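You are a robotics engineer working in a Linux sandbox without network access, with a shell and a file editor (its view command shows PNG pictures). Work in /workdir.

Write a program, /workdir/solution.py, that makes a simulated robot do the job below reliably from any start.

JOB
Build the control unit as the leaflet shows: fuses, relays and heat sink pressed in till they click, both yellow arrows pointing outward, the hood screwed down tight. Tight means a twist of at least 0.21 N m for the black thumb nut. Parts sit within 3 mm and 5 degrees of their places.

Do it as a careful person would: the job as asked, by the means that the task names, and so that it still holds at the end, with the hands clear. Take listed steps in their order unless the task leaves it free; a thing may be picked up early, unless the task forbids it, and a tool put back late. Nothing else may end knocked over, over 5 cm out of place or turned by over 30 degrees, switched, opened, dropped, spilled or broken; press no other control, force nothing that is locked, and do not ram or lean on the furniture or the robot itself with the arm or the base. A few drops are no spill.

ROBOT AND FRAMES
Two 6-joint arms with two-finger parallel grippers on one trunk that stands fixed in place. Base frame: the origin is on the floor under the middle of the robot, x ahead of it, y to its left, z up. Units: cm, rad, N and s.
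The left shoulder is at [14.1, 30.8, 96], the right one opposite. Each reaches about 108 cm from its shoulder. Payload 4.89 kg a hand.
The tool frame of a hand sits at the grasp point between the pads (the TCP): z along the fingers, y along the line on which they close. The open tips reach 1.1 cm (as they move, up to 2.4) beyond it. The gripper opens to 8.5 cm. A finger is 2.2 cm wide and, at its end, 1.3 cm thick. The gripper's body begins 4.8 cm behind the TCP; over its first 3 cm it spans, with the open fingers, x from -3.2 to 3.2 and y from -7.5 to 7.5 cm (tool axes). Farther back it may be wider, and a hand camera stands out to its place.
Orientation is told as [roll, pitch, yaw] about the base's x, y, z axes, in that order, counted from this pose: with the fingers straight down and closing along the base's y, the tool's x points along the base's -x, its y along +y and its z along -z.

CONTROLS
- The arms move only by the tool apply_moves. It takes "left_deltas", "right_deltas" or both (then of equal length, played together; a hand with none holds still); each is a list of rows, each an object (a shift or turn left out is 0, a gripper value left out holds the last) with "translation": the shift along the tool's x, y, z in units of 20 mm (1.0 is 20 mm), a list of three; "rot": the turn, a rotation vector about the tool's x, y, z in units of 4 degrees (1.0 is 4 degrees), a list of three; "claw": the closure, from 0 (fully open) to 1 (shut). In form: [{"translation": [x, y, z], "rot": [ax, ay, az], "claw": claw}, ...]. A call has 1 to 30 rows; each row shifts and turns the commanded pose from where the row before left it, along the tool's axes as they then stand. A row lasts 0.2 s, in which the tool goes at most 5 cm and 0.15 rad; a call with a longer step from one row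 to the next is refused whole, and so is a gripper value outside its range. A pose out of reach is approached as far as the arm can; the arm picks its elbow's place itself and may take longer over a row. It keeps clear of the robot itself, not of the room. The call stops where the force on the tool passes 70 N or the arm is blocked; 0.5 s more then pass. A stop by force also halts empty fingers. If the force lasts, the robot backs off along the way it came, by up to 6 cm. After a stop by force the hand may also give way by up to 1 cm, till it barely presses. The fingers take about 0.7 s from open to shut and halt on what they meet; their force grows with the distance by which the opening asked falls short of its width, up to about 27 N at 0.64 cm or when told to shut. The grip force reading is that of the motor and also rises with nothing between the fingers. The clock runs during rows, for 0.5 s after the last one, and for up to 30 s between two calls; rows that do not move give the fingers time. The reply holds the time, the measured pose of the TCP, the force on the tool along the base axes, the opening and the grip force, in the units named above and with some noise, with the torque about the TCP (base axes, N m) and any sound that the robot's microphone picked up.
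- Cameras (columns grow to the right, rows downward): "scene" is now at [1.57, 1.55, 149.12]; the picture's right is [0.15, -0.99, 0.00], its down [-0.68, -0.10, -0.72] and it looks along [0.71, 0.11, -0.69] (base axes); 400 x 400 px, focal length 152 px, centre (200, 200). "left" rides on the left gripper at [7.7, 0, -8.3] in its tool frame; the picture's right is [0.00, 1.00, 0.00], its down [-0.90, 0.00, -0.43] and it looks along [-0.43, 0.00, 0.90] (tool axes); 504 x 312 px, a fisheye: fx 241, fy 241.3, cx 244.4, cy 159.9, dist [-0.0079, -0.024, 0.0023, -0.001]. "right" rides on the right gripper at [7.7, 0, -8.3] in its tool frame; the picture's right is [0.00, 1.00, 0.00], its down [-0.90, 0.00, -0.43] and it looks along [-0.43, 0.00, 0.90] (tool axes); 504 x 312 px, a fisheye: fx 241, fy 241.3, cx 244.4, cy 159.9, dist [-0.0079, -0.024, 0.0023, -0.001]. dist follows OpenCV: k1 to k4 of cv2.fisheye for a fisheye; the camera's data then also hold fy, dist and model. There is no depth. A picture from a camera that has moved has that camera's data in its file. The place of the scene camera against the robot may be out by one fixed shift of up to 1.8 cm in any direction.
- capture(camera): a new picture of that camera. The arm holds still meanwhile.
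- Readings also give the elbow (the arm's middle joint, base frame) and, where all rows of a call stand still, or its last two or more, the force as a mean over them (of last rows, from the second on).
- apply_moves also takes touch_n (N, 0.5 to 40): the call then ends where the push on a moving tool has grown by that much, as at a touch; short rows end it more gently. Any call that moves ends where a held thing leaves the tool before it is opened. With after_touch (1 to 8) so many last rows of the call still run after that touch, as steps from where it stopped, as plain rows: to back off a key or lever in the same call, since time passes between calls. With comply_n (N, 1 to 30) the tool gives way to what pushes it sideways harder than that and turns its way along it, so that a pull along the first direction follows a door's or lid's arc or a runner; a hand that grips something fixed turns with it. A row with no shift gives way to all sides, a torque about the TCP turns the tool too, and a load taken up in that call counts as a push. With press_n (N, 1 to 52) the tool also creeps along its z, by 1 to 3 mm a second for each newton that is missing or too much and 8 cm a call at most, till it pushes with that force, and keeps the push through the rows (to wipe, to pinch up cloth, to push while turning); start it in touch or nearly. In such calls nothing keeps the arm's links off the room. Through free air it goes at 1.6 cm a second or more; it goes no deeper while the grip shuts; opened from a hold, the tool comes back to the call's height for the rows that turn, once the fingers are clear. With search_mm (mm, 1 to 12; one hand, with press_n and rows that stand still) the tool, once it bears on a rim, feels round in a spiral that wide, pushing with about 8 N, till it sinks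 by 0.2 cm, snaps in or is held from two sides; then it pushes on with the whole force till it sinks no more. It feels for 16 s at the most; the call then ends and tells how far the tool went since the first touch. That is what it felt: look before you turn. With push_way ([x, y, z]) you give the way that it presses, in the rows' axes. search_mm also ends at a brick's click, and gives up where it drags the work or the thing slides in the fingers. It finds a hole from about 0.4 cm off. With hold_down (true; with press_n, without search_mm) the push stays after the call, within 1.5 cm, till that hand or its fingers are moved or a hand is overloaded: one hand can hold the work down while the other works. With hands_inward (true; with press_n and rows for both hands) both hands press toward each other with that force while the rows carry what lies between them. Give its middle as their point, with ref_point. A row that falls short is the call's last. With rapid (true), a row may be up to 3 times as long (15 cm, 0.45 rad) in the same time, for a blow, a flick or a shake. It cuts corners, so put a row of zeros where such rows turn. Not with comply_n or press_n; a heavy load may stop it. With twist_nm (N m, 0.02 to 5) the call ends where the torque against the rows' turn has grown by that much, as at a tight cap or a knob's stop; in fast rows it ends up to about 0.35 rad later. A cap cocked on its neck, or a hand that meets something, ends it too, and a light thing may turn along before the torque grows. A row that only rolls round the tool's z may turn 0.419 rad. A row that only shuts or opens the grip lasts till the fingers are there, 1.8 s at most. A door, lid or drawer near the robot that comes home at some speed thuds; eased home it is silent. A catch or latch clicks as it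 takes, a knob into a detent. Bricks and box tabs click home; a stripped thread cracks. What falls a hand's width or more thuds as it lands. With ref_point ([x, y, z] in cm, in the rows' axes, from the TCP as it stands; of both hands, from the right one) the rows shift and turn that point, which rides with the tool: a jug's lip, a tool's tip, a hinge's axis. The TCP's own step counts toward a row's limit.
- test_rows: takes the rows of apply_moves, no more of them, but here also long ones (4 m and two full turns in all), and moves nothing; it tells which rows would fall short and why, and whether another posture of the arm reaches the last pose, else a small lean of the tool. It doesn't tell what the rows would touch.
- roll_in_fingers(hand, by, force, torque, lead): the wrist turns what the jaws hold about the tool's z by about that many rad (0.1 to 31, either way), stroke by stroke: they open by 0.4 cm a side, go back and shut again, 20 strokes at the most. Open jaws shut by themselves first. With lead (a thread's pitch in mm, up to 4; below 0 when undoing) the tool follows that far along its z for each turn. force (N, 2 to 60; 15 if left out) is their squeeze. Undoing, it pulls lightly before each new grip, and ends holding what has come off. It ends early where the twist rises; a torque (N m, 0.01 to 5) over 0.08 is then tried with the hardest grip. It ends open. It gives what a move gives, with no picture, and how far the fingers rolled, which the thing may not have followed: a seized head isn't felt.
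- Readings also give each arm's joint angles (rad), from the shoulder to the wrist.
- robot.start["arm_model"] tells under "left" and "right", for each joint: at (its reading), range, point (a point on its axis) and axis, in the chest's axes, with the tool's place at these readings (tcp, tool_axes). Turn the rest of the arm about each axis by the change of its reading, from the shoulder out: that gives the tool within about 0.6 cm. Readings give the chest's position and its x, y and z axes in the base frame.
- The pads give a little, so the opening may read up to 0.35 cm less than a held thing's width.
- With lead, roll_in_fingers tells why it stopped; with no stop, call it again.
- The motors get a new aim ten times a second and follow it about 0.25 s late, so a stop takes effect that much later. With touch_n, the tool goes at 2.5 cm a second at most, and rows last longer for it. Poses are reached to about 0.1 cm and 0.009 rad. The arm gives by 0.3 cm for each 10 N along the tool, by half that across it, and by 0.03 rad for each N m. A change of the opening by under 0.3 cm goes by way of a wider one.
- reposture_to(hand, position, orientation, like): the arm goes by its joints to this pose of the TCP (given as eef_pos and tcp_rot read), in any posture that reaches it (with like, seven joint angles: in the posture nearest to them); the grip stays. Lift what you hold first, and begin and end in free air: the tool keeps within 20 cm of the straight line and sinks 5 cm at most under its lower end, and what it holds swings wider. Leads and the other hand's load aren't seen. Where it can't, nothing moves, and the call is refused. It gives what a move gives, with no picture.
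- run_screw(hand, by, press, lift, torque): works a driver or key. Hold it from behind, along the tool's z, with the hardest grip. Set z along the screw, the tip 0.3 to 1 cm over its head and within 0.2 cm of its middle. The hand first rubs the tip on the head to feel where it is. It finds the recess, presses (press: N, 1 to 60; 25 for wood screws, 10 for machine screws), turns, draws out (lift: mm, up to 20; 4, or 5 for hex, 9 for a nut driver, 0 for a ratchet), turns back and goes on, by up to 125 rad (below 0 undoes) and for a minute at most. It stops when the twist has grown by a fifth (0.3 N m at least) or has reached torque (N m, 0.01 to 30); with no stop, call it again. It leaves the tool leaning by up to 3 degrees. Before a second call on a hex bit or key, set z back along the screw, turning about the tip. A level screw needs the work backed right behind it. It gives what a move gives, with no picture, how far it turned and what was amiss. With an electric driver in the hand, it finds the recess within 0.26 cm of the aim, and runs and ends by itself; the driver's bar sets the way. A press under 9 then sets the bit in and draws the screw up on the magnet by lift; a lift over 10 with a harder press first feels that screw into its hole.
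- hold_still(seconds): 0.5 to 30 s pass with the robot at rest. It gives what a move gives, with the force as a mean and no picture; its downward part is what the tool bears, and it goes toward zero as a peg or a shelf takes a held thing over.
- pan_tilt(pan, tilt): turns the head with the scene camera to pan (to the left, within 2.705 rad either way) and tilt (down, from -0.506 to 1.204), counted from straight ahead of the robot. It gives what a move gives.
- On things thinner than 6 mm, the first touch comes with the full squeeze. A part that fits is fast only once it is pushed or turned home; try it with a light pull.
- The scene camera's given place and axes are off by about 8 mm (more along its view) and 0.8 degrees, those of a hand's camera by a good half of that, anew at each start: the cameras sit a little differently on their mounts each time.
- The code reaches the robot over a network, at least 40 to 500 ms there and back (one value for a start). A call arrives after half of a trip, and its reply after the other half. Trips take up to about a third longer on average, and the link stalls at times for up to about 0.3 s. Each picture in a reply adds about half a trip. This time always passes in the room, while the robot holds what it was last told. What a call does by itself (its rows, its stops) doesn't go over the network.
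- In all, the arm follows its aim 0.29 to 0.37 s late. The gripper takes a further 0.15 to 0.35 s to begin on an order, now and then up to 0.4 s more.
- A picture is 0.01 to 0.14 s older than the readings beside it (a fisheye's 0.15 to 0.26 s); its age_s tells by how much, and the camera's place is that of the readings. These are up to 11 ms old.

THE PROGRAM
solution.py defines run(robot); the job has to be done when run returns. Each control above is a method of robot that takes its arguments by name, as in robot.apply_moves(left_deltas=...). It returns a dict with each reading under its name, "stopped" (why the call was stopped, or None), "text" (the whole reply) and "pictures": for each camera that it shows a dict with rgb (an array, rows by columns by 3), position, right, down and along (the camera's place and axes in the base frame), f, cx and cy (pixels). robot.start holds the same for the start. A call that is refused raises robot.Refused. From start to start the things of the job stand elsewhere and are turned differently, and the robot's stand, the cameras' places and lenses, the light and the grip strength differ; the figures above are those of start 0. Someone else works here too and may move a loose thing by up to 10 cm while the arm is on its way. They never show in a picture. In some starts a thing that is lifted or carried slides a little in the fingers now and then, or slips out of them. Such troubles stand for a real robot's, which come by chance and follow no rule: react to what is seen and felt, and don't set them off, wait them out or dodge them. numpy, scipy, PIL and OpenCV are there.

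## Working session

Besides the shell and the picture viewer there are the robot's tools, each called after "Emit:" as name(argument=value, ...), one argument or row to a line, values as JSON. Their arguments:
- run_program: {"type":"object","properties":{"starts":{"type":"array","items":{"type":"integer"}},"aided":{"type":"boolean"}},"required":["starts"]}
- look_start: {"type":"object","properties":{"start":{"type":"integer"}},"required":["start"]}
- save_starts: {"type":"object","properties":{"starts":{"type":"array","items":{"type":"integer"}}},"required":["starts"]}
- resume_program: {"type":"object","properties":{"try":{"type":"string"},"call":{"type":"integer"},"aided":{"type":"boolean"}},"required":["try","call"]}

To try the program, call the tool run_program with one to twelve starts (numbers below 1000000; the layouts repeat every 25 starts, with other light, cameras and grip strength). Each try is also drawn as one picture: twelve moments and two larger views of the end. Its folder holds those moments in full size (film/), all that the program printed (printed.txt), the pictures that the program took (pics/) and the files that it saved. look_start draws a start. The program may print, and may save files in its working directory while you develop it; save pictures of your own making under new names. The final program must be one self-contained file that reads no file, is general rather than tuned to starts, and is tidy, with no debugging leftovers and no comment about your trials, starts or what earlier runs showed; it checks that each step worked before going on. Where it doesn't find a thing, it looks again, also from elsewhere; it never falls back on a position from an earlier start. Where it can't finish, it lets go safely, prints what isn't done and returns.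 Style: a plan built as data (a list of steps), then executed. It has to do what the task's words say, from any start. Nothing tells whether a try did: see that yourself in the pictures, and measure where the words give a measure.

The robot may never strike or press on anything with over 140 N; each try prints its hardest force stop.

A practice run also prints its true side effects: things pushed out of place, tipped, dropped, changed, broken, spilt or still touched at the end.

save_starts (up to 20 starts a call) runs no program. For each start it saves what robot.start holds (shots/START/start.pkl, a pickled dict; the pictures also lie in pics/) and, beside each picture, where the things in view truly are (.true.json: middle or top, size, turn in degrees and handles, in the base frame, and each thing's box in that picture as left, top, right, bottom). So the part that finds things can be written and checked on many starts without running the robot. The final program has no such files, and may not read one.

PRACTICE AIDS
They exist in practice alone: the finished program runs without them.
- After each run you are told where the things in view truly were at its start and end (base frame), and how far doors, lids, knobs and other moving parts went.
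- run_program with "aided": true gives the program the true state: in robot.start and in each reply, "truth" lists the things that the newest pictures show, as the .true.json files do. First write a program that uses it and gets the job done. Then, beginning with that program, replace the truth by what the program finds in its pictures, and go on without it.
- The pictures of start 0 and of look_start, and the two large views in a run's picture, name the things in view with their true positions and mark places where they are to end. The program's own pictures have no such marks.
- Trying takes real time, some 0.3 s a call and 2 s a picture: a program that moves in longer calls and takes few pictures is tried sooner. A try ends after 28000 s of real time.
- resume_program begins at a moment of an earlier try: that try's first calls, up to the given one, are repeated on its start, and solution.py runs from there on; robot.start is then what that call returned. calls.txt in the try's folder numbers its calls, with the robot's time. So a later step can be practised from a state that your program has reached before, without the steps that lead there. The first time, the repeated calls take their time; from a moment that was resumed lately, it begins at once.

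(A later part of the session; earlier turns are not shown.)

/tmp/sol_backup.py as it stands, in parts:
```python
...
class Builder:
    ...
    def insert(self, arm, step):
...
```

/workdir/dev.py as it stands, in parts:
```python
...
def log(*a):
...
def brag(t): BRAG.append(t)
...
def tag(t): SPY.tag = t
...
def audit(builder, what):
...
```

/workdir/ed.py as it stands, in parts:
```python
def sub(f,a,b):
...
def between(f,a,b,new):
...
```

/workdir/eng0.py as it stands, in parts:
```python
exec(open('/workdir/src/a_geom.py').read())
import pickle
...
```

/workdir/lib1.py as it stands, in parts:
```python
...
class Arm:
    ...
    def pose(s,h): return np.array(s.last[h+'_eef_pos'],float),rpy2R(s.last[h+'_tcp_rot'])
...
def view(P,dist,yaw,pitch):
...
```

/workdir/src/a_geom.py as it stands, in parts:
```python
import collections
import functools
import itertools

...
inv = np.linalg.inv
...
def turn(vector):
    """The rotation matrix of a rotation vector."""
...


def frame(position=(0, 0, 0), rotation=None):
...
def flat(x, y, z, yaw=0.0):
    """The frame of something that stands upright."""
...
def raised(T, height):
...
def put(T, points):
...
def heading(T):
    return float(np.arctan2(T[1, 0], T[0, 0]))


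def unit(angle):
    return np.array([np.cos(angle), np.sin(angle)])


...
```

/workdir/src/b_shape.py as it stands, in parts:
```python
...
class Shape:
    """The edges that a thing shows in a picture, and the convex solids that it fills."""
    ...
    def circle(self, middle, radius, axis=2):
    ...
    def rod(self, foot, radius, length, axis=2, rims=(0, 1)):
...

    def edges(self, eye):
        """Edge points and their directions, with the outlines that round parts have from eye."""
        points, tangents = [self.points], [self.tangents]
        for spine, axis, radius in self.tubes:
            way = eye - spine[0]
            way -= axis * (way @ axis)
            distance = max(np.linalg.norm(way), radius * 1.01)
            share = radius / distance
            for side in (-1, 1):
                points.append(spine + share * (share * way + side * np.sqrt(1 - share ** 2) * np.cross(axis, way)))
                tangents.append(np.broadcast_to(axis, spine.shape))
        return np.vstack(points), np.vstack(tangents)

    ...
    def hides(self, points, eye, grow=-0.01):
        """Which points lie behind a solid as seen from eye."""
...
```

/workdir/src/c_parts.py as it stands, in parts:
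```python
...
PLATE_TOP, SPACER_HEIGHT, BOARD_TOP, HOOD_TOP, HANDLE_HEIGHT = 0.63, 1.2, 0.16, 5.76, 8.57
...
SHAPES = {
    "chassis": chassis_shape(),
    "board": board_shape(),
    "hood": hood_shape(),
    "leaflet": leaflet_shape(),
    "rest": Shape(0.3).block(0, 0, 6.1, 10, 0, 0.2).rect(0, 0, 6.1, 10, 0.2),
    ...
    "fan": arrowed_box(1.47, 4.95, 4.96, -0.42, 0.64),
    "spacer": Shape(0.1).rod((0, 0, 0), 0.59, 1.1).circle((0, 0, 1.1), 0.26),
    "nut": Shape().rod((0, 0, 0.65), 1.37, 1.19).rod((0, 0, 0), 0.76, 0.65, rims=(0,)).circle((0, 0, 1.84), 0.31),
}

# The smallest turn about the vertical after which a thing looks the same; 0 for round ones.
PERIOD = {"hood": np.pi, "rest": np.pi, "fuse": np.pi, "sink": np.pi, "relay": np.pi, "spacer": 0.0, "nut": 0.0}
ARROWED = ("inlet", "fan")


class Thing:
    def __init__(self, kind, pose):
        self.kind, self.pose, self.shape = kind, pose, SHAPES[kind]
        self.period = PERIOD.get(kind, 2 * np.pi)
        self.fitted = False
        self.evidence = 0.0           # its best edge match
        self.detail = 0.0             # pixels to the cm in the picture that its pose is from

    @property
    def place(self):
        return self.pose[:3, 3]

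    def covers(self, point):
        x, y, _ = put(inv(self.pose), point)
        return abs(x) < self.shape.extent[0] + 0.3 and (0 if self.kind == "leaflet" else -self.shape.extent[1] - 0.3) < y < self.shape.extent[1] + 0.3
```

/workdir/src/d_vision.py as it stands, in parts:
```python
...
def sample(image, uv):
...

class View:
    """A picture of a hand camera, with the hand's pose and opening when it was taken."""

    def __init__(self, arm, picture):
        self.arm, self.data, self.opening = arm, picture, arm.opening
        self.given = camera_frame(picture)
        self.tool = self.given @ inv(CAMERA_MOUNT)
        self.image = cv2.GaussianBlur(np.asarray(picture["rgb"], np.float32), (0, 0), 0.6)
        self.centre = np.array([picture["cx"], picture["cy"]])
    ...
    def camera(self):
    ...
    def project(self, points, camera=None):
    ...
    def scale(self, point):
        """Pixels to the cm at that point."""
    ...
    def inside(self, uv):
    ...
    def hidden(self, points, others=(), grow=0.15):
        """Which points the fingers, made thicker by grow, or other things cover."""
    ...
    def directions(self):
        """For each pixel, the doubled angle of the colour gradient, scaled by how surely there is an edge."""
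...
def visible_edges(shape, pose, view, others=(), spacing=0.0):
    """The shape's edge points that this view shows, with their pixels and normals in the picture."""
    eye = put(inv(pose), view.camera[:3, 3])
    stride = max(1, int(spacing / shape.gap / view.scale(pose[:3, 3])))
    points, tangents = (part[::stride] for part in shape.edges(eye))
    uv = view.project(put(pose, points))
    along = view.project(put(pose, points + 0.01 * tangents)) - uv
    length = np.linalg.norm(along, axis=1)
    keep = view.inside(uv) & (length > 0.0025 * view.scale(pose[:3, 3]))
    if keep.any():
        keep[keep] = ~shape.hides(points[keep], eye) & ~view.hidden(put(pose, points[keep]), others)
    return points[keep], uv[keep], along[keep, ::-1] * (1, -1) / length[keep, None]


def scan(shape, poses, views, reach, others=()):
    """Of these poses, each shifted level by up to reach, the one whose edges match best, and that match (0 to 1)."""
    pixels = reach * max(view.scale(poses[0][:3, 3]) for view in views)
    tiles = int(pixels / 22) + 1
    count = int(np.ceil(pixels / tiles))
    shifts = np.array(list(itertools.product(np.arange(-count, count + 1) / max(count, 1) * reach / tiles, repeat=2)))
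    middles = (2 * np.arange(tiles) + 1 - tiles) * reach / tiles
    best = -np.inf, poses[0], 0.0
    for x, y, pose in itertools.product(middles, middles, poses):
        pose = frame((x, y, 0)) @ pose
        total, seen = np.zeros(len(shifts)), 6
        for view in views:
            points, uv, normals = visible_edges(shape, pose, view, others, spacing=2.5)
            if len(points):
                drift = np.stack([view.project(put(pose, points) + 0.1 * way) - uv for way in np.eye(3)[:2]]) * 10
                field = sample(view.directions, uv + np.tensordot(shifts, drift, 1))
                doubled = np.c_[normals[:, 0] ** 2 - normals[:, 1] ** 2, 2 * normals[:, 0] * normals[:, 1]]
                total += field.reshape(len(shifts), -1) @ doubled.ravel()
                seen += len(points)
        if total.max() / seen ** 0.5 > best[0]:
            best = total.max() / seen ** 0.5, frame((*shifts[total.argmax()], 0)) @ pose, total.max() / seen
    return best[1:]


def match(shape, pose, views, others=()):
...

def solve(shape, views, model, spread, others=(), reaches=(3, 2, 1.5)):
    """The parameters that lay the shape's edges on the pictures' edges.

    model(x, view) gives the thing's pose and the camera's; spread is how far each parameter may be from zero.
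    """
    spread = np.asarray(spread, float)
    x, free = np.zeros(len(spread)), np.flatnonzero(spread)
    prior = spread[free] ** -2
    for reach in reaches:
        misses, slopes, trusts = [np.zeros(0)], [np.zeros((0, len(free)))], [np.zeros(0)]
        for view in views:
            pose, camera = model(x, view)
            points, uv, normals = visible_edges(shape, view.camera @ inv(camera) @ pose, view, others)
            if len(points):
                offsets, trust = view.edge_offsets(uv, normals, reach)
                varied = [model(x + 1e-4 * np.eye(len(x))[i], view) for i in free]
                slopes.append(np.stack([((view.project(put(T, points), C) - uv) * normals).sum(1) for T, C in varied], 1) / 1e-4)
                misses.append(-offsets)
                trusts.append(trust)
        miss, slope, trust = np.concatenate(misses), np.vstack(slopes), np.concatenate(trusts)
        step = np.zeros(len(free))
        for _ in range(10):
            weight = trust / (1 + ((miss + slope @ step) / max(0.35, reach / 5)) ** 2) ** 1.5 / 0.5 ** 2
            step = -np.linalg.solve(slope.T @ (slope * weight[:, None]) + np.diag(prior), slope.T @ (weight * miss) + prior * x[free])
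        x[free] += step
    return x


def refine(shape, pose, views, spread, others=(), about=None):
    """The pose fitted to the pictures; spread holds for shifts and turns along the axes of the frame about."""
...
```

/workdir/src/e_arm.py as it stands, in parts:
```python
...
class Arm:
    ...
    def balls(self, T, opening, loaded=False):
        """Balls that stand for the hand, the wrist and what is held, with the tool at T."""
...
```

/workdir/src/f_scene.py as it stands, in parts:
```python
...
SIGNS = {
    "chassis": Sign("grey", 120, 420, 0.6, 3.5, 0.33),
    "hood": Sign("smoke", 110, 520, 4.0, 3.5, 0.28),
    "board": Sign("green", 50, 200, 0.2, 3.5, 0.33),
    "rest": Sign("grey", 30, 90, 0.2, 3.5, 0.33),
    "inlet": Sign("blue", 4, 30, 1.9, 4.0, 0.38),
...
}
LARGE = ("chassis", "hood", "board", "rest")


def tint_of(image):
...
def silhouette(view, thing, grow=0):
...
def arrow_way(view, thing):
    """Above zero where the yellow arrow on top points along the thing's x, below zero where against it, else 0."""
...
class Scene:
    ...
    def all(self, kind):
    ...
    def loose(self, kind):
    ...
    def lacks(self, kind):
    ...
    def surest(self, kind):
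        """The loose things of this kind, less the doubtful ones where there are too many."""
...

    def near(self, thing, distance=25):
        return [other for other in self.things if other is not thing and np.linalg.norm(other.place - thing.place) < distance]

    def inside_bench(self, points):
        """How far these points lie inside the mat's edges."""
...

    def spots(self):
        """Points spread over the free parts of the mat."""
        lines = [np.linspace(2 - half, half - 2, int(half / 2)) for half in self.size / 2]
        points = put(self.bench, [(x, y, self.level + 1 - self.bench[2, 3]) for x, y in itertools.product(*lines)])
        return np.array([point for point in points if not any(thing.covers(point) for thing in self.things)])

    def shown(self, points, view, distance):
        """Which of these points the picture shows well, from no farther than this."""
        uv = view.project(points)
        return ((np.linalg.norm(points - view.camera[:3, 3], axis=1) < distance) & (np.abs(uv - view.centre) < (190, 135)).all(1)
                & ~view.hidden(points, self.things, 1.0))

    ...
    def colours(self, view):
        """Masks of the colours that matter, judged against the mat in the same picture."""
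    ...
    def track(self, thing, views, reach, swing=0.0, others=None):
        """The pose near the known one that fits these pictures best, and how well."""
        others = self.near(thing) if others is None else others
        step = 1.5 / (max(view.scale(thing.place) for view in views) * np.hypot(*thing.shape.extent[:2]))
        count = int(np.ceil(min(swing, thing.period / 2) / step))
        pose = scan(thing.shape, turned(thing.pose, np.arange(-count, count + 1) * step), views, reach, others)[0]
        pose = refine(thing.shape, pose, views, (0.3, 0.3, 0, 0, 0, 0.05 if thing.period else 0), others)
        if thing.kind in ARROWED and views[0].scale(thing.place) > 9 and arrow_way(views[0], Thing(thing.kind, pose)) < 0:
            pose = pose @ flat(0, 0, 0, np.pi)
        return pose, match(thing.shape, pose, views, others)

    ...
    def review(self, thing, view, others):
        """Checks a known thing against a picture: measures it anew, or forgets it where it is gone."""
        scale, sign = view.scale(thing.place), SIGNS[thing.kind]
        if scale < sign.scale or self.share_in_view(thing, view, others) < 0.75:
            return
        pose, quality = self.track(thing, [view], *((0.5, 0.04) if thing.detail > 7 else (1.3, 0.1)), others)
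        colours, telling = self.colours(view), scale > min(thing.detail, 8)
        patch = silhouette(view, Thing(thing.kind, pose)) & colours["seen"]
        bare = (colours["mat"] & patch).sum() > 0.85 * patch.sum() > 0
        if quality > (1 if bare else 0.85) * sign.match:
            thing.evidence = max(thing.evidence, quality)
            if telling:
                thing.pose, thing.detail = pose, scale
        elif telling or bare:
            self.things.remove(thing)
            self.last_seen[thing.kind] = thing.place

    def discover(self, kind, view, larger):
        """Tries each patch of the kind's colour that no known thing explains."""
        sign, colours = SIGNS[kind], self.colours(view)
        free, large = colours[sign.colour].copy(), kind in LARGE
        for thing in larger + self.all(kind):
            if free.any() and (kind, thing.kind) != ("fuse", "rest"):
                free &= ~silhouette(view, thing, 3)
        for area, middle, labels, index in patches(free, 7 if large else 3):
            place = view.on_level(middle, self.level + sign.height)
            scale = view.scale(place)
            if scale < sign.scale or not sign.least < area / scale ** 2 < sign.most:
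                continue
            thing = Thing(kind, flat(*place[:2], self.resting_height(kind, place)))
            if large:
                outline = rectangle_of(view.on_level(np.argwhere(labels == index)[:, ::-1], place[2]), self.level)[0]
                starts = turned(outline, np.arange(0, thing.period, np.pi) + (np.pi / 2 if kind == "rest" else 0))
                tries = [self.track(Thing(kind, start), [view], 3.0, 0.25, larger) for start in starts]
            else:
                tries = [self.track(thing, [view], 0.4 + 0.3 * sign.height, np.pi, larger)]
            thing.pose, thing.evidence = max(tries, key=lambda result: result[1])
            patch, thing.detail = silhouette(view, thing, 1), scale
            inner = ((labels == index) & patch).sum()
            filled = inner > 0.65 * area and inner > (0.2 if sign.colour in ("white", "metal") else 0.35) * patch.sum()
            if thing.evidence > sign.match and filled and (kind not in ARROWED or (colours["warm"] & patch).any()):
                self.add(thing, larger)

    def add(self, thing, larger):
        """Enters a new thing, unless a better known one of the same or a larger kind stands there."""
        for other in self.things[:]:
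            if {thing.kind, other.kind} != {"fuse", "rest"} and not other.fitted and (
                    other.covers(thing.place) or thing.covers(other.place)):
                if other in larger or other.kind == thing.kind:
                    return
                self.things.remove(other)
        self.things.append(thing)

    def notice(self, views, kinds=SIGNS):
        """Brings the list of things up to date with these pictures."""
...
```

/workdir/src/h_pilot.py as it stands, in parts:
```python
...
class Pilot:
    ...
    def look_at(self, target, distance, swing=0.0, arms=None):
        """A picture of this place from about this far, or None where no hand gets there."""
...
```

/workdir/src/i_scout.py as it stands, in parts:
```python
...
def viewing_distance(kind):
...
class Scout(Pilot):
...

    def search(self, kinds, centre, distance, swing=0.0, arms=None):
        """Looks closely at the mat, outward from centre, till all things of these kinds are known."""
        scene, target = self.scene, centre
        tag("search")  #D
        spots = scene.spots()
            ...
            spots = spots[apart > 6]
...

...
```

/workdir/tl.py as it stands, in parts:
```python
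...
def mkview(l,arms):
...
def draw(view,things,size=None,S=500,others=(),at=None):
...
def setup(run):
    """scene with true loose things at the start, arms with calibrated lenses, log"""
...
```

View /tmp/a.png

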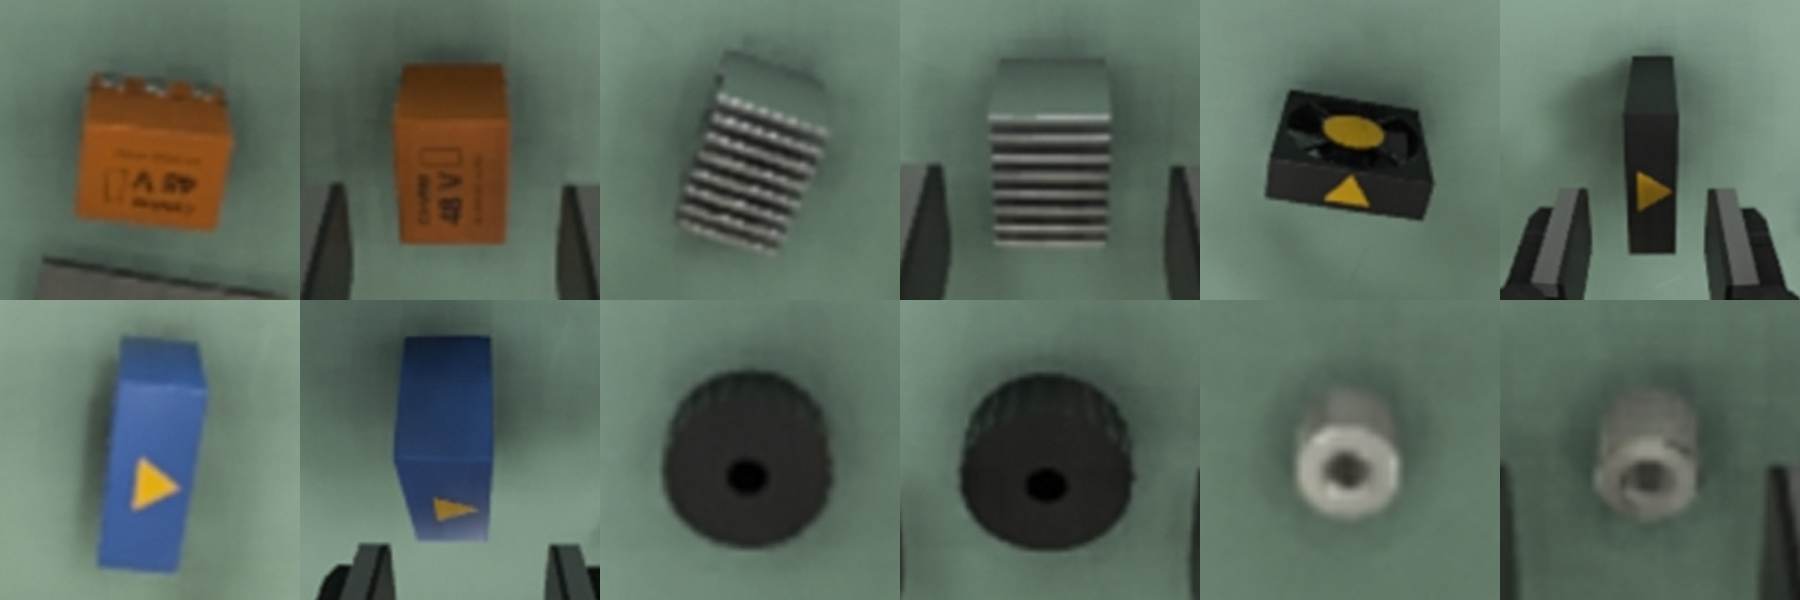

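```bash
cd /workdir; cat ed.py; cp -r src old/src_019; cat > /tmp/e1.py <<'E'
from ed import *
sub('src/a_geom.py','import collections\n','import collections\nimport copy\n')
sub('src/a_geom.py','return float(np.arctan2(T[1, 0], T[0, 0]))','return float(np.arctan2(-T[0, 1], T[1, 1]))')
sub('src/a_geom.py','''def unit(angle):''','''def slant(T):
    """The angle between T's z axis and the vertical."""
    return np.arccos(np.clip(abs(T[2, 2]), 0, 1))


def unit(angle):''')
sub('src/b_shape.py','''    def edges(self, eye):''','''    def moved(self, T):
        shape, R = copy.copy(self), T[:3, :3]
        shape.points, shape.tangents, shape.normals = put(T, self.points), self.tangents @ R.T, self.normals @ R.T
        shape.tubes = [(put(T, spine), R @ axis, radius) for spine, axis, radius in self.tubes]
        shape.offsets = self.offsets + shape.normals @ T[:3, 3]
        shape.balls = np.c_[put(T, self.balls[:, :3]), self.balls[:, 3]]
        shape.extent = np.abs(shape.points).max(0)
        return shape

    def edges(self, eye):''')
sub('src/c_parts.py','''    "spacer": Shape(0.1).rod((0, 0, 0), 0.59, 1.1).circle((0, 0, 1.1), 0.26),
    "nut": Shape().rod((0, 0, 0.65), 1.37, 1.19).rod((0, 0, 0), 0.76, 0.65, rims=(0,)).circle((0, 0, 1.84), 0.31),
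''','''    "spacer": Shape(0.1).rod((0, 0, 0), 0.59, 1.1).circle((0, 0, 1.1), 0.26).circle((0, 0, 0), 0.26),
    "nut": Shape().rod((0, 0, 0.65), 1.37, 1.19).rod((0, 0, 0), 0.76, 0.65).circle((0, 0, 1.84), 0.31).circle((0, 0, 0), 0.31),
''')
s=open('src/c_parts.py').read()
s=s[:s.index('# The smallest turn about')]+'''# The smallest turn about the vertical after which a thing looks the same; 0 for round ones.
PERIOD = {"hood": np.pi, "rest": np.pi, "fuse": np.pi, "sink": np.pi, "relay": np.pi, "spacer": 0.0, "nut": 0.0}
ARROWED = ("inlet", "fan")

# The height of the surface on which a falling part may land.
DECKS = {"chassis": PLATE_TOP, "board": BOARD_TOP, "hood": HOOD_TOP, "rest": 0.2}

# How a part lies: its turn about its own axis, and the angle by which it has then tipped over toward x.
Lie = collections.namedtuple("Lie", "spin tip")

QUARTER = np.pi / 2
UPRIGHT = Lie(0, 0)
TOPPLED = {
    "spacer": [Lie(0, QUARTER)],
    "nut": [Lie(0, 0.82), Lie(0, QUARTER), Lie(0, np.pi)],
    **{kind: [Lie(0, QUARTER), Lie(QUARTER, QUARTER), Lie(0, np.pi)] for kind in ("sink", "relay", "inlet", "fan")},
}


def tipped(kind, lie):
    """The part's own frame, in the level frame under its middle when it lies so."""
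    if lie == UPRIGHT:
        return np.eye(4)
    R = turn((0, lie.tip, 0)) @ turn((0, 0, lie.spin))
    points = SHAPES[kind].points @ R.T
    return frame(-np.r_[(points.min(0) + points.max(0))[:2] / 2, points[:, 2].min()], R)


@functools.lru_cache(None)
def shape_of(kind, lie):
    return SHAPES[kind] if lie == UPRIGHT else SHAPES[kind].moved(tipped(kind, lie))


def period_of(kind, lie):
    if lie.tip % np.pi == 0:
        return PERIOD.get(kind, 2 * np.pi)
    return np.pi if kind == "spacer" else 2 * np.pi


class Thing:
    def __init__(self, kind, pose, lie=UPRIGHT):
        self.kind, self.pose, self.lie = kind, pose, lie
        self.shape, self.period = shape_of(kind, lie), period_of(kind, lie)
        self.fitted = False
        self.evidence = 0.0           # its best edge match
        self.detail = 0.0             # pixels to the cm in the picture that its pose is from

    @property
    def place(self):
        return self.pose[:3, 3]

    def at(self, pose):
        return Thing(self.kind, pose, self.lie)

    def covers(self, point, margin=0.3):
        (x, y, _), (length, width, _) = put(inv(self.pose), point), self.shape.extent + margin
        return abs(x) < length and (0 if self.kind == "leaflet" else -width) < y < width
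'''
open('src/c_parts.py','w').write(s)

f='src/f_scene.py'
sub(f,'''        if thing.kind in ARROWED and views[0].scale(thing.place) > 9 and arrow_way(views[0], Thing(thing.kind, pose)) < 0:
''','''        if thing.kind in ARROWED and thing.lie == UPRIGHT and views[0].scale(thing.place) > 9 and arrow_way(views[0], thing.at(pose)) < 0:
''')
sub(f,'silhouette(view, Thing(thing.kind, pose))','silhouette(view, thing.at(pose))')
sub(f,'''            self.things.remove(thing)
            self.last_seen[thing.kind] = thing.place
''','''            self.forget(thing)
''')
sub(f,'''    def near(self, thing, distance=25):''','''    def forget(self, thing):
        self.things.remove(thing)
        self.last_seen[thing.kind] = thing.place

    def near(self, thing, distance=25):''')
sub(f,'''    def spots(self):
        """Points spread over the free parts of the mat."""
''','''    def spots(self, covers):
        """Points spread over the mat, but for those under things of these kinds."""
''')
sub(f,'''        return np.array([point for point in points if not any(thing.covers(point) for thing in self.things)])
''','''        covering = [thing for thing in self.things if thing.kind in covers]
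        return np.array([at_deck for at_deck in (np.r_[point[:2], self.deck(point) + 1] for point in points)
                         if not any(thing.covers(at_deck) for thing in covering)])

    def deck(self, point, margin=0.3):
        """The height at which something that falls at this point comes to rest."""
        return max([self.level] + [thing.place[2] + DECKS[thing.kind] for thing in self.things
                                   if thing.kind in DECKS and thing.covers(point, margin)])
''')
sub(f,'''            if {thing.kind, other.kind} != {"fuse", "rest"} and not other.fitted and (
                    other.covers(thing.place) or thing.covers(other.place)):''','''            if (thing.kind, other.kind) != ("fuse", "rest") and not other.fitted and (other.covers(thing.place) or thing.covers(other.place)):''')
sub(f,'self.track(Thing(kind, start), [view]','self.track(thing.at(start), [view]')
E
python /tmp/e1.py
```

```text
def sub(f,a,b):
    f='/workdir/'+f; s=open(f).read(); assert s.count(a)==1,(f,s.count(a),a); open(f,'w').write(s.replace(a,b))
def between(f,a,b,new):
    f='/workdir/'+f; s=open(f).read(); i=s.index(a); j=s.index(b,i) if b else len(s); open(f,'w').write(s[:i]+new+s[j:])
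```

```bash
cd /workdir; cat >> src/f_scene.py <<'E'

    # ------------------------------------------------------------ parts that have gone astray

    def wipe_known(self, view):
        """Takes the edges of the known things out of the view."""
        known, opaque = np.zeros_like(view.directions), [thing for thing in self.things if thing.kind != "hood"]
        for thing in self.things:
            _, uv, normals = visible_edges(thing.shape, thing.pose, view, [other for other in opaque if other is not thing])
            for pixel, direction in zip(np.round(uv).astype(int).tolist(), doubled(normals).tolist()):
                cv2.circle(known, pixel, 3, direction, -1)
        wiped = (known * view.directions).sum(2) > 0.4 * np.linalg.norm(view.directions, axis=2)
        for leaflet in self.all("leaflet"):
            wiped |= silhouette(view, leaflet)
        view.directions[wiped] = 0

    def guesses(self, kind, views, place, reach, others=()):
        """For each way in which such a part can lie, the one near place that fits the pictures best."""
        things = [Thing(kind, flat(*place), lie) for lie in [UPRIGHT] + TOPPLED.get(kind, [])]
        for thing in things:
            thing.pose = raised(thing.pose, -thing.shape.bottom)
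            thing.pose, thing.evidence = self.track(thing, views, reach, np.pi, others)
        return things

    def strays(self, kind, view):
        """What may be an unknown part of this kind in the picture, on the mat or on a large thing; the likeliest first."""
        self.wipe_known(view)
        edges, found = np.linalg.norm(view.directions, axis=2) > 0.4, []
        size, (x, y, _) = SHAPES[kind].extent.max(), view.camera[:3, 3]
        for point in itertools.product(x + np.arange(-24, 25, 3), y + np.arange(-24, 25, 3), [self.level]):
            for place in np.array([(*point[:2], z) for z in {self.deck(point, -1.5), self.deck(point, 1.5)}]):
                scale, uv = view.scale(place), view.project(place + (0, 0, 0.5))
                if scale > 7.5 and view.inside(uv) and self.inside_bench(place) > -3:
                    (left, top), (right, bottom) = np.maximum([uv - scale * (1.5 + size), uv + scale * (1.5 + size)], 0).astype(int)
                    if edges[top:bottom, left:right].sum() > 3 * size * scale:
                        found += self.guesses(kind, [view], place, 1.7)
        return sorted((thing for thing in found if thing.evidence > 0.8 * SIGNS[kind].match), key=lambda thing: -thing.evidence)
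E
python - <<'E'
from ed import *
sub('src/d_vision.py','''                doubled = np.c_[normals[:, 0] ** 2 - normals[:, 1] ** 2, 2 * normals[:, 0] * normals[:, 1]]
                total += field.reshape(len(shifts), -1) @ doubled.ravel()
''','''                total += field.reshape(len(shifts), -1) @ doubled(normals).ravel()
''')
sub('src/d_vision.py','''class View:''','''def doubled(normals):
    """These directions with their angles doubled, so that opposite ones count as the same."""
    return np.c_[normals[:, 0] ** 2 - normals[:, 1] ** 2, 2 * normals[:, 0] * normals[:, 1]]


class View:''')
E
cat > t8.py <<'E'
import sys
from tl import *
def scene_at(d,sc,n):
    st=max((s for s in d['states'].values() if s['call']<=n),key=lambda s:s['call'])
    sc.things=[]
    for k,p,f in st['things']:
        t=Thing(k,p); t.fitted=f; sc.things.append(t)
    return sc
if __name__=='__main__':
  for run,n0,fell in (('019_start126',83,(67.1,19.1)),('019_start133',135,(76.8,30.8)),('019_start135',105,(75.5,-39.9)),('019_start107',139,(77.8,16.2))):
    d,st,arms,sc=setup(run); scene_at(d,sc,n0)
    for l in [l for l in d['log'] if l['n']>=n0][:3]:
        v=mkview(l,arms); t0=time.time(); c=sc.strays('spacer',v)
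        print(run,l['n'],'%.1fs'%(time.time()-t0),'scale %.1f'%v.scale(np.r_[fell,74.6]),[('%.2f'%t.evidence,'%.1f'%np.linalg.norm(t.place[:2]-fell),'T' if t.lie.tip else 'U','%.0f'%v.scale(t.place)) for t in c[:9]],len(c))
E
python t8.py
```

```text
019_start126 83 9.5s scale 9.6 [('0.40', '0.2', 'T', '9'), ('0.38', '0.2', 'T', '9'), ('0.36', '17.2', 'T', '8'), ('0.34', '0.5', 'T', '10'), ('0.34', '15.1', 'T', '8'), ('0.33', '8.6', 'T', '9'), ('0.33', '8.6', 'T', '9'), ('0.30', '20.0', 'T', '10'), ('0.30', '26.7', 'T', '8')] 37
019_start126 85 10.7s scale 8.9 [('0.45', '0.3', 'T', '9'), ('0.44', '0.2', 'T', '9'), ('0.38', '0.6', 'U', '9'), ('0.38', '0.1', 'U', '9'), ('0.36', '9.8', 'T', '8'), ('0.35', '9.6', 'T', '8'), ('0.35', '28.5', 'T', '9'), ('0.35', '7.2', 'T', '9'), ('0.35', '6.9', 'T', '9')] 41
019_start126 87 21.1s scale 13.5 [('0.45', '0.1', 'T', '13'), ('0.44', '0.0', 'T', '13'), ('0.43', '0.4', 'T', '14'), ('0.38', '8.1', 'T', '14'), ('0.38', '11.1', 'T', '13'), ('0.37', '22.4', 'T', '9'), ('0.36', '9.7', 'T', '13'), ('0.36', '8.4', 'T', '14'), ('0.36', '23.8', 'T', '8')] 31
019_start133 135 9.2s scale 10.4 [('0.41', '0.2', 'T', '10'), ('0.36', '1.6', 'T', '10'), ('0.34', '2.7', 'T', '11'), ('0.30', '9.6', 'T', '11'), ('0.30', '9.5', 'T', '11'), ('0.29', '3.7', 'T', '10'), ('0.29', '9.7', 'T', '10'), ('0.29', '7.6', 'T', '9'), ('0.29', '7.6', 'T', '9')] 17
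019_start133 137 7.2s scale 10.0 [('0.34', '30.8', 'T', '8'), ('0.34', '30.8', 'T', '8'), ('0.32', '28.0', 'T', '10'), ('0.32', '5.5', 'T', '11'), ('0.32', '5.3', 'T', '11'), ('0.31', '7.7', 'T', '11'), ('0.31', '7.5', 'T', '11'), ('0.31', '7.7', 'T', '11'), ('0.30', '8.6', 'T', '9')] 25
019_start133 139 5.9s scale 10.0 [('0.32', '17.7', 'T', '10'), ('0.25', '18.5', 'T', '10')] 2
019_start135 105 8.8s scale 9.6 [('0.35', '0.1', 'U', '10'), ('0.35', '0.1', 'U', '10'), ('0.34', '17.7', 'T', '10'), ('0.33', '17.2', 'T', '11'), ('0.32', '20.0', 'T', '9'), ('0.29', '0.0', 'T', '10'), ('0.28', '16.8', 'T', '8'), ('0.28', '0.0', 'T', '10'), ('0.28', '9.5', 'T', '9')] 17
019_start135 107 8.5s scale 10.7 [('0.36', '0.1', 'U', '11'), ('0.36', '21.6', 'T', '11'), ('0.35', '29.5', 'T', '7'), ('0.33', '25.4', 'T', '10'), ('0.32', '27.2', 'T', '8'), ('0.32', '5.8', 'T', '11'), ('0.31', '0.2', 'T', '11'), ('0.31', '27.2', 'T', '8'), ('0.31', '4.7', 'T', '11')] 28
019_start135 109 10.5s scale 10.9 [('0.35', '30.8', 'T', '7'), ('0.33', '26.2', 'T', '10'), ('0.32', '26.1', 'T', '10'), ('0.32', '21.2', 'T', '12'), ('0.31', '30.2', 'T', '8'), ('0.31', '29.9', 'T', '8'), ('0.30', '7.5', 'T', '12'), ('0.30', '22.8', 'T', '11'), ('0.29', '22.7', 'T', '8')] 25
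019_start107 139 12.9s scale 11.8 [('0.59', '0.0', 'U', '12'), ('0.59', '0.0', 'U', '12'), ('0.35', '24.3', 'T', '7'), ('0.33', '0.0', 'T', '12'), ('0.33', '0.0', 'T', '12'), ('0.32', '18.1', 'T', '10'), ('0.31', '2.7', 'T', '12'), ('0.30', '21.3', 'T', '8'), ('0.29', '7.3', 'T', '11')] 27
019_start107 141 11.5s scale 10.7 [('0.51', '28.5', 'T', '10'), ('0.51', '28.4', 'T', '10'), ('0.51', '28.4', 'T', '10'), ('0.44', '26.9', 'T', '10'), ('0.44', '26.9', 'T', '10'), ('0.43', '21.2', 'T', '10'), ('0.43', '23.9', 'T', '11'), ('0.41', '28.9', 'T', '9'), ('0.39', '21.6', 'T', '12')] 44
019_start107 143 11.7s scale 11.2 [('0.42', '8.6', 'T', '11'), ('0.41', '9.2', 'T', '10'), ('0.39', '6.4', 'T', '11'), ('0.38', '10.9', 'T', '10'), ('0.37', '11.0', 'T', '10'), ('0.36', '21.2', 'T', '8'), ('0.36', '6.1', 'T', '11'), ('0.33', '3.8', 'T', '12'), ('0.33', '3.7', 'T', '11')] 27
```

```bash
cd /workdir; cat > /tmp/t.py <<'E'
import sys; sys.path.insert(0,'/workdir')
from t8 import *
ims=[]
for run,n0,k in (('019_start126',83,2),('019_start133',135,0),('019_start135',105,1),('019_start107',139,1),('019_start107',139,2)):
    d,st,arms,sc=setup(run); scene_at(d,sc,n0)
    l=[l for l in d['log'] if l['n']>=n0][k]
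    v=mkview(l,arms); c=sc.strays('spacer',v); u=[]
    for t in c:
        if all(np.linalg.norm(t.place-w.place)>1 for w in u): u.append(t)
    for t in u[:8]:
        im=draw(v,[t],size=24,S=200); cv2.putText(im,'%.2f'%t.evidence,(4,16),0,0.55,(255,0,0),2); ims.append(im)
    while len(ims)%8: ims.append(ims[0]*0)
m(ims,'/tmp/a.png',8)
E
python /tmp/t.py
```

```text
(no output)
```

View /tmp/a.png

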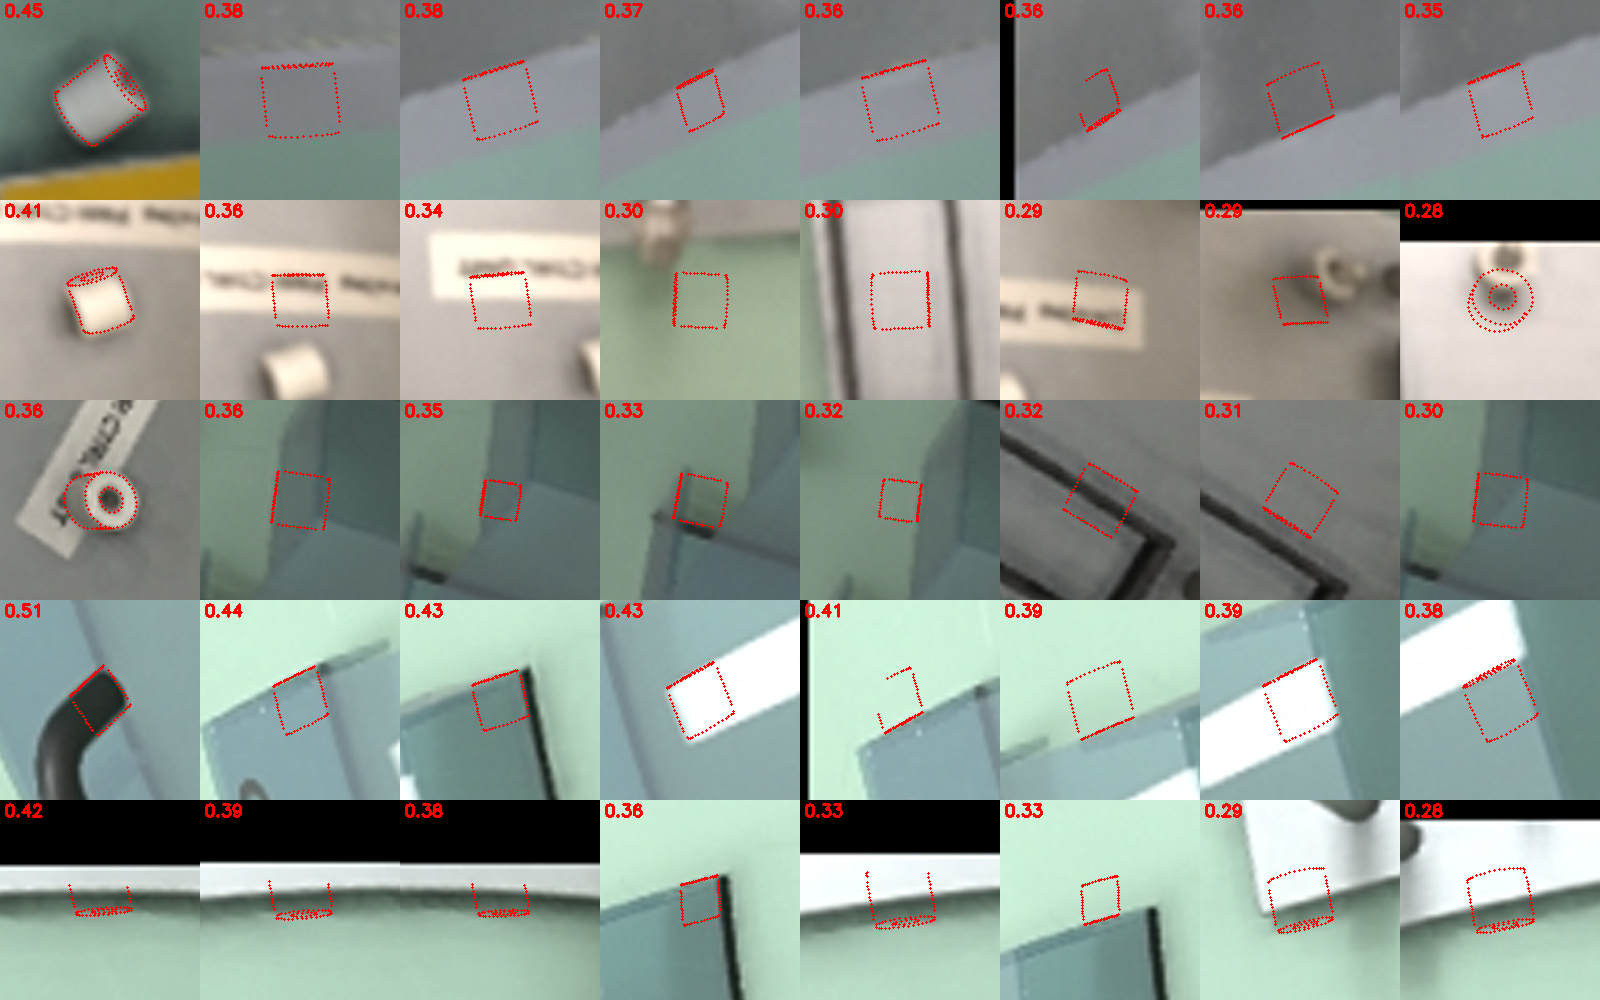

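```bash
cd /workdir; python - <<'E'
from ed import *
sub('src/d_vision.py','''    if keep.any():
        keep[keep] = ~shape.hides(points[keep], eye) & ~view.hidden(put(pose, points[keep]), others)
''','''    if keep.any():
        keep[keep] = ~shape.hides(points[keep], eye) & ~view.hidden(put(pose, points[keep]), others)
    keep = np.flatnonzero(keep)
    if spacing:
        keep = keep[np.unique(uv[keep] // (0.8 * spacing) @ (1, 1000), return_index=True)[1]]
''')
sub('src/d_vision.py','''def solve(shape''','''def closure(shape, pose, views, others=()):
    """How well the edges match on the worse half of the shape's sides; a chance likeness holds on few sides only."""
    means = []
    for view in views:
        _, uv, normals = visible_edges(shape, pose, view, others, spacing=1.5)
        if len(uv) > 8:
            outward = normals * np.sign(((uv - uv.mean(0)) * normals).sum(1, keepdims=True))
            sides = np.arctan2(*outward.T) // (np.pi / 4)
            fits = (sample(view.directions, uv[None])[0] * doubled(normals)).sum(1)
            means += [fits[sides == side].mean() for side in set(sides) if (sides == side).sum() > 1]
    return np.mean(sorted(means)[:len(means) // 2]) if len(means) > 3 * len(views) else 0.0


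def solve(shape''')
between('src/f_scene.py','    def guesses(',None,'''    def guesses(self, kind, views, place, reach, others=()):
        """For each way in which such a part can lie, the one near place that fits the pictures best."""
        things = [Thing(kind, flat(*place), lie) for lie in [UPRIGHT] + TOPPLED.get(kind, [])]
        for thing in things:
            thing.pose = raised(thing.pose, -thing.shape.bottom)
            thing.pose, thing.evidence = self.track(thing, views, reach, np.pi, others)
            thing.closure = closure(thing.shape, thing.pose, views, others)
        return things

    def strays(self, kind, view):
        """What may be an unknown part of this kind in the picture, on the mat or on a large thing; the likeliest first."""
        self.wipe_known(view)
        sign, found = SIGNS[kind], []
        edges, colour = np.linalg.norm(view.directions, axis=2) > 0.4, self.colours(view)[sign.colour]
        size, (x, y, _) = SHAPES[kind].extent.max(), view.camera[:3, 3]
        for point in itertools.product(x + np.arange(-24, 25, 3), y + np.arange(-24, 25, 3), [self.level]):
            for place in np.array([(*point[:2], z) for z in {self.deck(point, -1.5), self.deck(point, 1.5)}]):
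                scale, uv = view.scale(place), view.project(place + (0, 0, 0.5))
                if scale > 7.5 and view.inside(uv) and self.inside_bench(place) > -3:
                    (left, top), (right, bottom) = np.maximum([uv - scale * (1.5 + size / 2), uv + scale * (1.5 + size / 2)], 0).astype(int)
                    window = np.s_[top:bottom, left:right]
                    if edges[window].sum() > 3 * size * scale and colour[window].sum() > 0.5 * sign.least * scale ** 2:
                        found += self.guesses(kind, [view], place, 1.7)
        found = [thing for thing in found if colour[silhouette(view, thing)].mean() > 0.15]
        return sorted(found, key=lambda thing: -thing.evidence - thing.closure)
''')
E
sed -i "s/('%.2f'%t.evidence,/('%.2f %.2f'%(t.evidence,t.closure),/; s/c\[:9\]/c[:6]/" t8.py; python t8.py
```

```text
019_start126 83 4.1s scale 9.6 [('0.38 0.43', '0.2', 'T', '9'), ('0.33 0.40', '0.2', 'T', '9'), ('0.37 0.18', '0.5', 'T', '10'), ('0.28 0.23', '0.6', 'U', '10'), ('0.27 0.21', '0.2', 'U', '9'), ('0.26 0.20', '0.2', 'U', '9')] 35
019_start126 85 6.3s scale 8.9 [('0.43 0.44', '0.1', 'T', '9'), ('0.33 0.30', '0.6', 'U', '9'), ('0.31 0.26', '0.1', 'U', '9'), ('0.24 0.23', '8.7', 'T', '10'), ('0.35 0.11', '0.6', 'T', '9'), ('0.19 0.14', '8.6', 'U', '10')] 54
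019_start126 87 7.5s scale 13.5 [('0.43 0.32', '0.3', 'T', '14'), ('0.40 0.30', '0.0', 'T', '13'), ('0.39 0.30', '0.1', 'T', '13'), ('0.32 0.25', '0.3', 'U', '13'), ('0.31 0.22', '0.5', 'U', '14'), ('0.30 0.22', '0.2', 'U', '13')] 28
019_start133 135 4.9s scale 10.4 [('0.44 0.28', '0.2', 'T', '10'), ('0.38 0.30', '0.2', 'T', '10'), ('0.26 0.25', '0.1', 'U', '10'), ('0.24 0.21', '0.2', 'U', '10'), ('0.26 0.14', '7.8', 'U', '11'), ('0.19 0.19', '6.3', 'U', '11')] 47
019_start133 137 2.0s scale 10.0 [('0.22 0.13', '6.4', 'U', '11'), ('0.27 -0.02', '7.5', 'T', '11'), ('0.24 -0.03', '6.9', 'T', '11'), ('0.22 -0.01', '4.6', 'T', '10'), ('0.21 -0.01', '11.1', 'T', '11'), ('0.17 -0.02', '5.5', 'T', '11')] 25
019_start133 139 1.6s scale 10.0 [('0.16 0.04', '19.1', 'T', '9'), ('0.13 -0.02', '20.8', 'T', '9'), ('0.09 0.01', '22.3', 'T', '9'), ('0.10 0.00', '19.0', 'U', '9'), ('0.11 -0.03', '20.7', 'T', '9'), ('0.06 0.01', '23.5', 'T', '9')] 11
019_start135 105 3.6s scale 9.6 [('0.34 0.23', '0.1', 'U', '10'), ('0.34 0.22', '0.1', 'U', '10'), ('0.26 0.28', '0.0', 'T', '10'), ('0.25 0.27', '0.0', 'T', '10'), ('0.21 0.13', '9.4', 'T', '11'), ('0.19 0.13', '9.4', 'T', '11')] 61
019_start135 107 3.0s scale 10.7 [('0.43 0.26', '0.1', 'U', '11'), ('0.18 0.12', '5.8', 'U', '12'), ('0.25 0.01', '5.8', 'T', '11'), ('0.16 0.09', '7.2', 'U', '11'), ('0.19 0.05', '16.9', 'T', '11'), ('0.22 0.02', '2.8', 'T', '10')] 46
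019_start135 109 1.9s scale 10.9 [('0.23 0.02', '7.4', 'T', '12'), ('0.22 -0.01', '7.4', 'T', '12'), ('0.17 0.02', '7.8', 'T', '12'), ('0.18 0.01', '8.0', 'U', '12'), ('0.22 -0.05', '8.0', 'T', '12'), ('0.16 0.01', '8.0', 'U', '12')] 28
019_start107 139 4.6s scale 11.8 [('0.57 0.64', '0.0', 'U', '12'), ('0.57 0.64', '0.0', 'U', '12'), ('0.36 0.38', '0.1', 'T', '12'), ('0.36 0.31', '0.0', 'T', '12'), ('0.13 0.10', '11.1', 'T', '10'), ('0.12 0.11', '23.4', 'T', '8')] 74
019_start107 141 3.2s scale 10.7 [('0.34 0.07', '23.9', 'T', '11'), ('0.30 0.07', '23.7', 'U', '11'), ('0.25 0.02', '21.1', 'T', '12'), ('0.15 0.06', '3.9', 'T', '11'), ('0.19 0.00', '5.1', 'T', '11'), ('0.16 0.02', '1.9', 'T', '11')] 25
019_start107 143 3.5s scale 11.2 [('0.30 -0.04', '4.0', 'T', '12'), ('0.25 -0.01', '3.2', 'T', '11'), ('0.16 0.02', '19.4', 'T', '9'), ('0.18 -0.01', '6.4', 'T', '11'), ('0.23 -0.07', '3.4', 'T', '12'), ('0.14 0.02', '19.1', 'T', '9')] 30
```

```bash
cd /workdir; cat > /tmp/e2.py <<'E'
from ed import *
between('src/f_scene.py','    def guesses(',None,'''    def guesses(self, kind, views, place, reach, others=(), propped=False):
        """For each way in which such a part can lie, the one near place that fits the pictures best."""
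        things = [Thing(kind, flat(*place), lie) for lie in [UPRIGHT] + TOPPLED.get(kind, [])]
        for thing in things:
            thing.pose = raised(thing.pose, -thing.shape.bottom)
            thing.pose = self.track(thing, views, reach, np.pi, others)[0]
            for _ in range(2 * propped):
                thing.pose = refine(thing.shape, thing.pose, views, (0.3, 0.3, 0.3, 0.15 * (kind != "fuse"), 0.15, 0.1), others)
            thing.evidence = (match(thing.shape, thing.pose, views, others) + closure(thing.shape, thing.pose, views, others)) / 2
        return things

    def strays(self, kind, view):
        """What may be an unknown part of this kind in the picture, on the mat or on a large thing; the likeliest first."""
        self.wipe_known(view)
        sign, found = SIGNS[kind], []
        edges, colour = np.linalg.norm(view.directions, axis=2) > 0.4, self.colours(view)[sign.colour]
        size, (x, y, _) = SHAPES[kind].extent.max(), view.camera[:3, 3]
        for point in itertools.product(x + np.arange(-24, 25, 3), y + np.arange(-24, 25, 3), [self.level]):
            for place in np.array([(*point[:2], z) for z in self.decks(point)]):
                scale, uv = view.scale(place), view.project(place + (0, 0, 0.5))
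                if scale > 7.5 and view.inside(uv) and self.inside_bench(place) > -3:
                    (left, top), (right, bottom) = np.maximum(uv + np.c_[[-1, 1]] * scale * (1.5 + size / 2), 0).astype(int)
                    window = np.s_[top:bottom, left:right]
                    if edges[window].sum() > 3 * size * scale and colour[window].sum() > 0.5 * sign.least * scale ** 2:
                        found += self.guesses(kind, [view], place, 1.7)
        found = [thing for thing in found if thing.evidence > 0.75 * STRAY_MATCH and colour[silhouette(view, thing)].mean() > 0.15]
        return sorted(found, key=lambda thing: -thing.evidence)

    def identify(self, kind, views, place):
        """The part that pictures from several sides show near place, lying flat or propped up on something, or None."""
        for view in views:
            self.wipe_known(view)
        others, decks = [thing for thing in self.things if thing.covers(place, 4)], self.decks(place)
        lying = [thing for z in decks for thing in self.guesses(kind, views, (*place[:2], z), 1.2, others)]
        propped = [thing for z in decks for lift in (0.3, 0.8, 1.3) for thing in self.guesses(kind, views, (*place[:2], z + lift), 1.2, others, True)]
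        best = max(lying + propped, key=lambda thing: thing.evidence - 0.05 * (thing in propped))
        log("identify", ["%s %.2f" % (np.round(t.lie, 1), t.evidence) for t in lying], ["%.2f" % t.evidence for t in propped], best.place, best.lie, slant(best.pose), fell(kind, place))  #D
        best.detail = views[0].scale(best.place)
        return best if best.evidence > STRAY_MATCH else None
''')
sub('src/f_scene.py','''    def shown(self''','''    def decks(self, point):
        return {self.deck(point, -1.5), self.deck(point, 1.5)}

    def shown(self''')
sub('src/f_scene.py','''    def deck(self, point, margin=0.3):''','''    def deck(self, point, margin=0.0):''')
sub('src/f_scene.py','''        covering = [thing for thing in self.things if thing.kind in covers]
        return np.array([at_deck for at_deck in (np.r_[point[:2], self.deck(point) + 1] for point in points)
                         if not any(thing.covers(at_deck) for thing in covering)])
''','''        covering = [thing for thing in self.things if thing.kind in covers]
        return np.array([(*point[:2], self.deck(point) + 1) for point in points if not any(thing.covers(point) for thing in covering)])
''')
sub('src/f_scene.py','(x, y, self.level + 1 - self.bench[2, 3])','(x, y, 0)')
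sub('src/f_scene.py','''LARGE = ("chassis", "hood", "board", "rest")
''','''LARGE = ("chassis", "hood", "board", "rest")
STRAY_MATCH = 0.27           # the least edge match for a part that may lie anyhow
''')

between('src/i_scout.py','    def search(',None,'''    def sweep(self, spots, centre, distance, swing=0.0, arms=None):
        """Yields close pictures, outward from centre, till all these spots have been shown."""
        target = centre
        while len(spots):
            spot = spots[(np.linalg.norm(spots - centre, axis=1) + 0.7 * np.linalg.norm(spots - target, axis=1)).argmin()]
            apart = np.linalg.norm(spots - spot, axis=1)
            target = spots[apart < 11].mean(0)
            tag("search")  #D
            view = self.look_at(target, distance, swing, arms)
            spots = spots[apart > 6]
            if view:
                yield view
                spots = spots[~self.scene.shown(spots, view, distance + 4)]

    def search(self, kinds, *sweep):
        """Looks over the free parts of the mat till all things of these kinds are known."""
        scene = self.scene
        views = self.sweep(scene.spots(["leaflet", *SIGNS]), *sweep)
        while any(scene.lacks(kind) for kind in kinds) and (view := next(views, None)):
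            scene.notice([view])

    def examine(self, kind, place):
        """Looks at a place from three sides, and enters the part if it lies there."""
        tag("examine " + kind)  #D
        views = []
        for swing in (0, 1.5, -1.5):
            views += filter(None, [self.look_at(place, viewing_distance(kind), swing, [view.arm for view in views[:1]])])
        thing = self.scene.identify(kind, views, place) if len(views) > 1 else None
        brag("EXAM(%s)" % ("%.2f/%.1f" % (thing.evidence, thing.lie.tip) if thing else ""))  #D
        if thing:
            self.scene.things.append(thing)

    def search_stray(self, kind, *sweep):
        """Looks everywhere for a small part that may have fallen, and may lie anyhow."""
        scene, examined = self.scene, []
        for view in self.sweep(scene.spots(["leaflet"]), *sweep):
            strays = scene.strays(kind, view)
            log("strays", ["%.2f %s" % (t.evidence, t.place.round(1)) for t in strays[:4]])  #D
            for stray in strays[:6]:
                if all(np.linalg.norm(stray.place - place) > 1.5 for place in examined):
                    examined.append(stray.place)
                    self.examine(kind, stray.place)
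                    if not scene.lacks(kind):
                        return
            scene.notice([view], [other for other in SIGNS if other != kind])

    def find(self, kind, near):
        """A loose thing of this kind that a close look has just confirmed; of several, the one nearest to this place."""
        scene, distance = self.scene, viewing_distance(kind)
        searches = [(0.0, None), (1.3, self.arms[1:]), (-1.3, self.arms[:1])]
        for _ in range(8):
            if scene.lacks(kind) and searches:
                sweep = scene.last_seen.get(kind, near), distance + 4, *searches.pop(0)
                if kind not in LARGE:
                    self.search_stray(kind, *sweep)
                if kind in LARGE or not searches:
                    self.search([kind], *sweep)
            if scene.loose(kind):
                thing = min(scene.surest(kind), key=lambda thing: np.linalg.norm(thing.place - near))
                tag("hover " + kind)  #D
                scene.notice(list(filter(None, [self.look_at(thing.place, distance)])))
                audit(self, "hover")  #D
                if thing in scene.things:
                    return thing
        raise Missing("no %s is in sight" % kind)
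''')
sub('src/e_arm.py','''GRAIN =''','''class Missing(Trouble):
    """A part has been sought everywhere in vain."""


GRAIN =''')
E
python /tmp/e2.py
```

```text
(no output)
```

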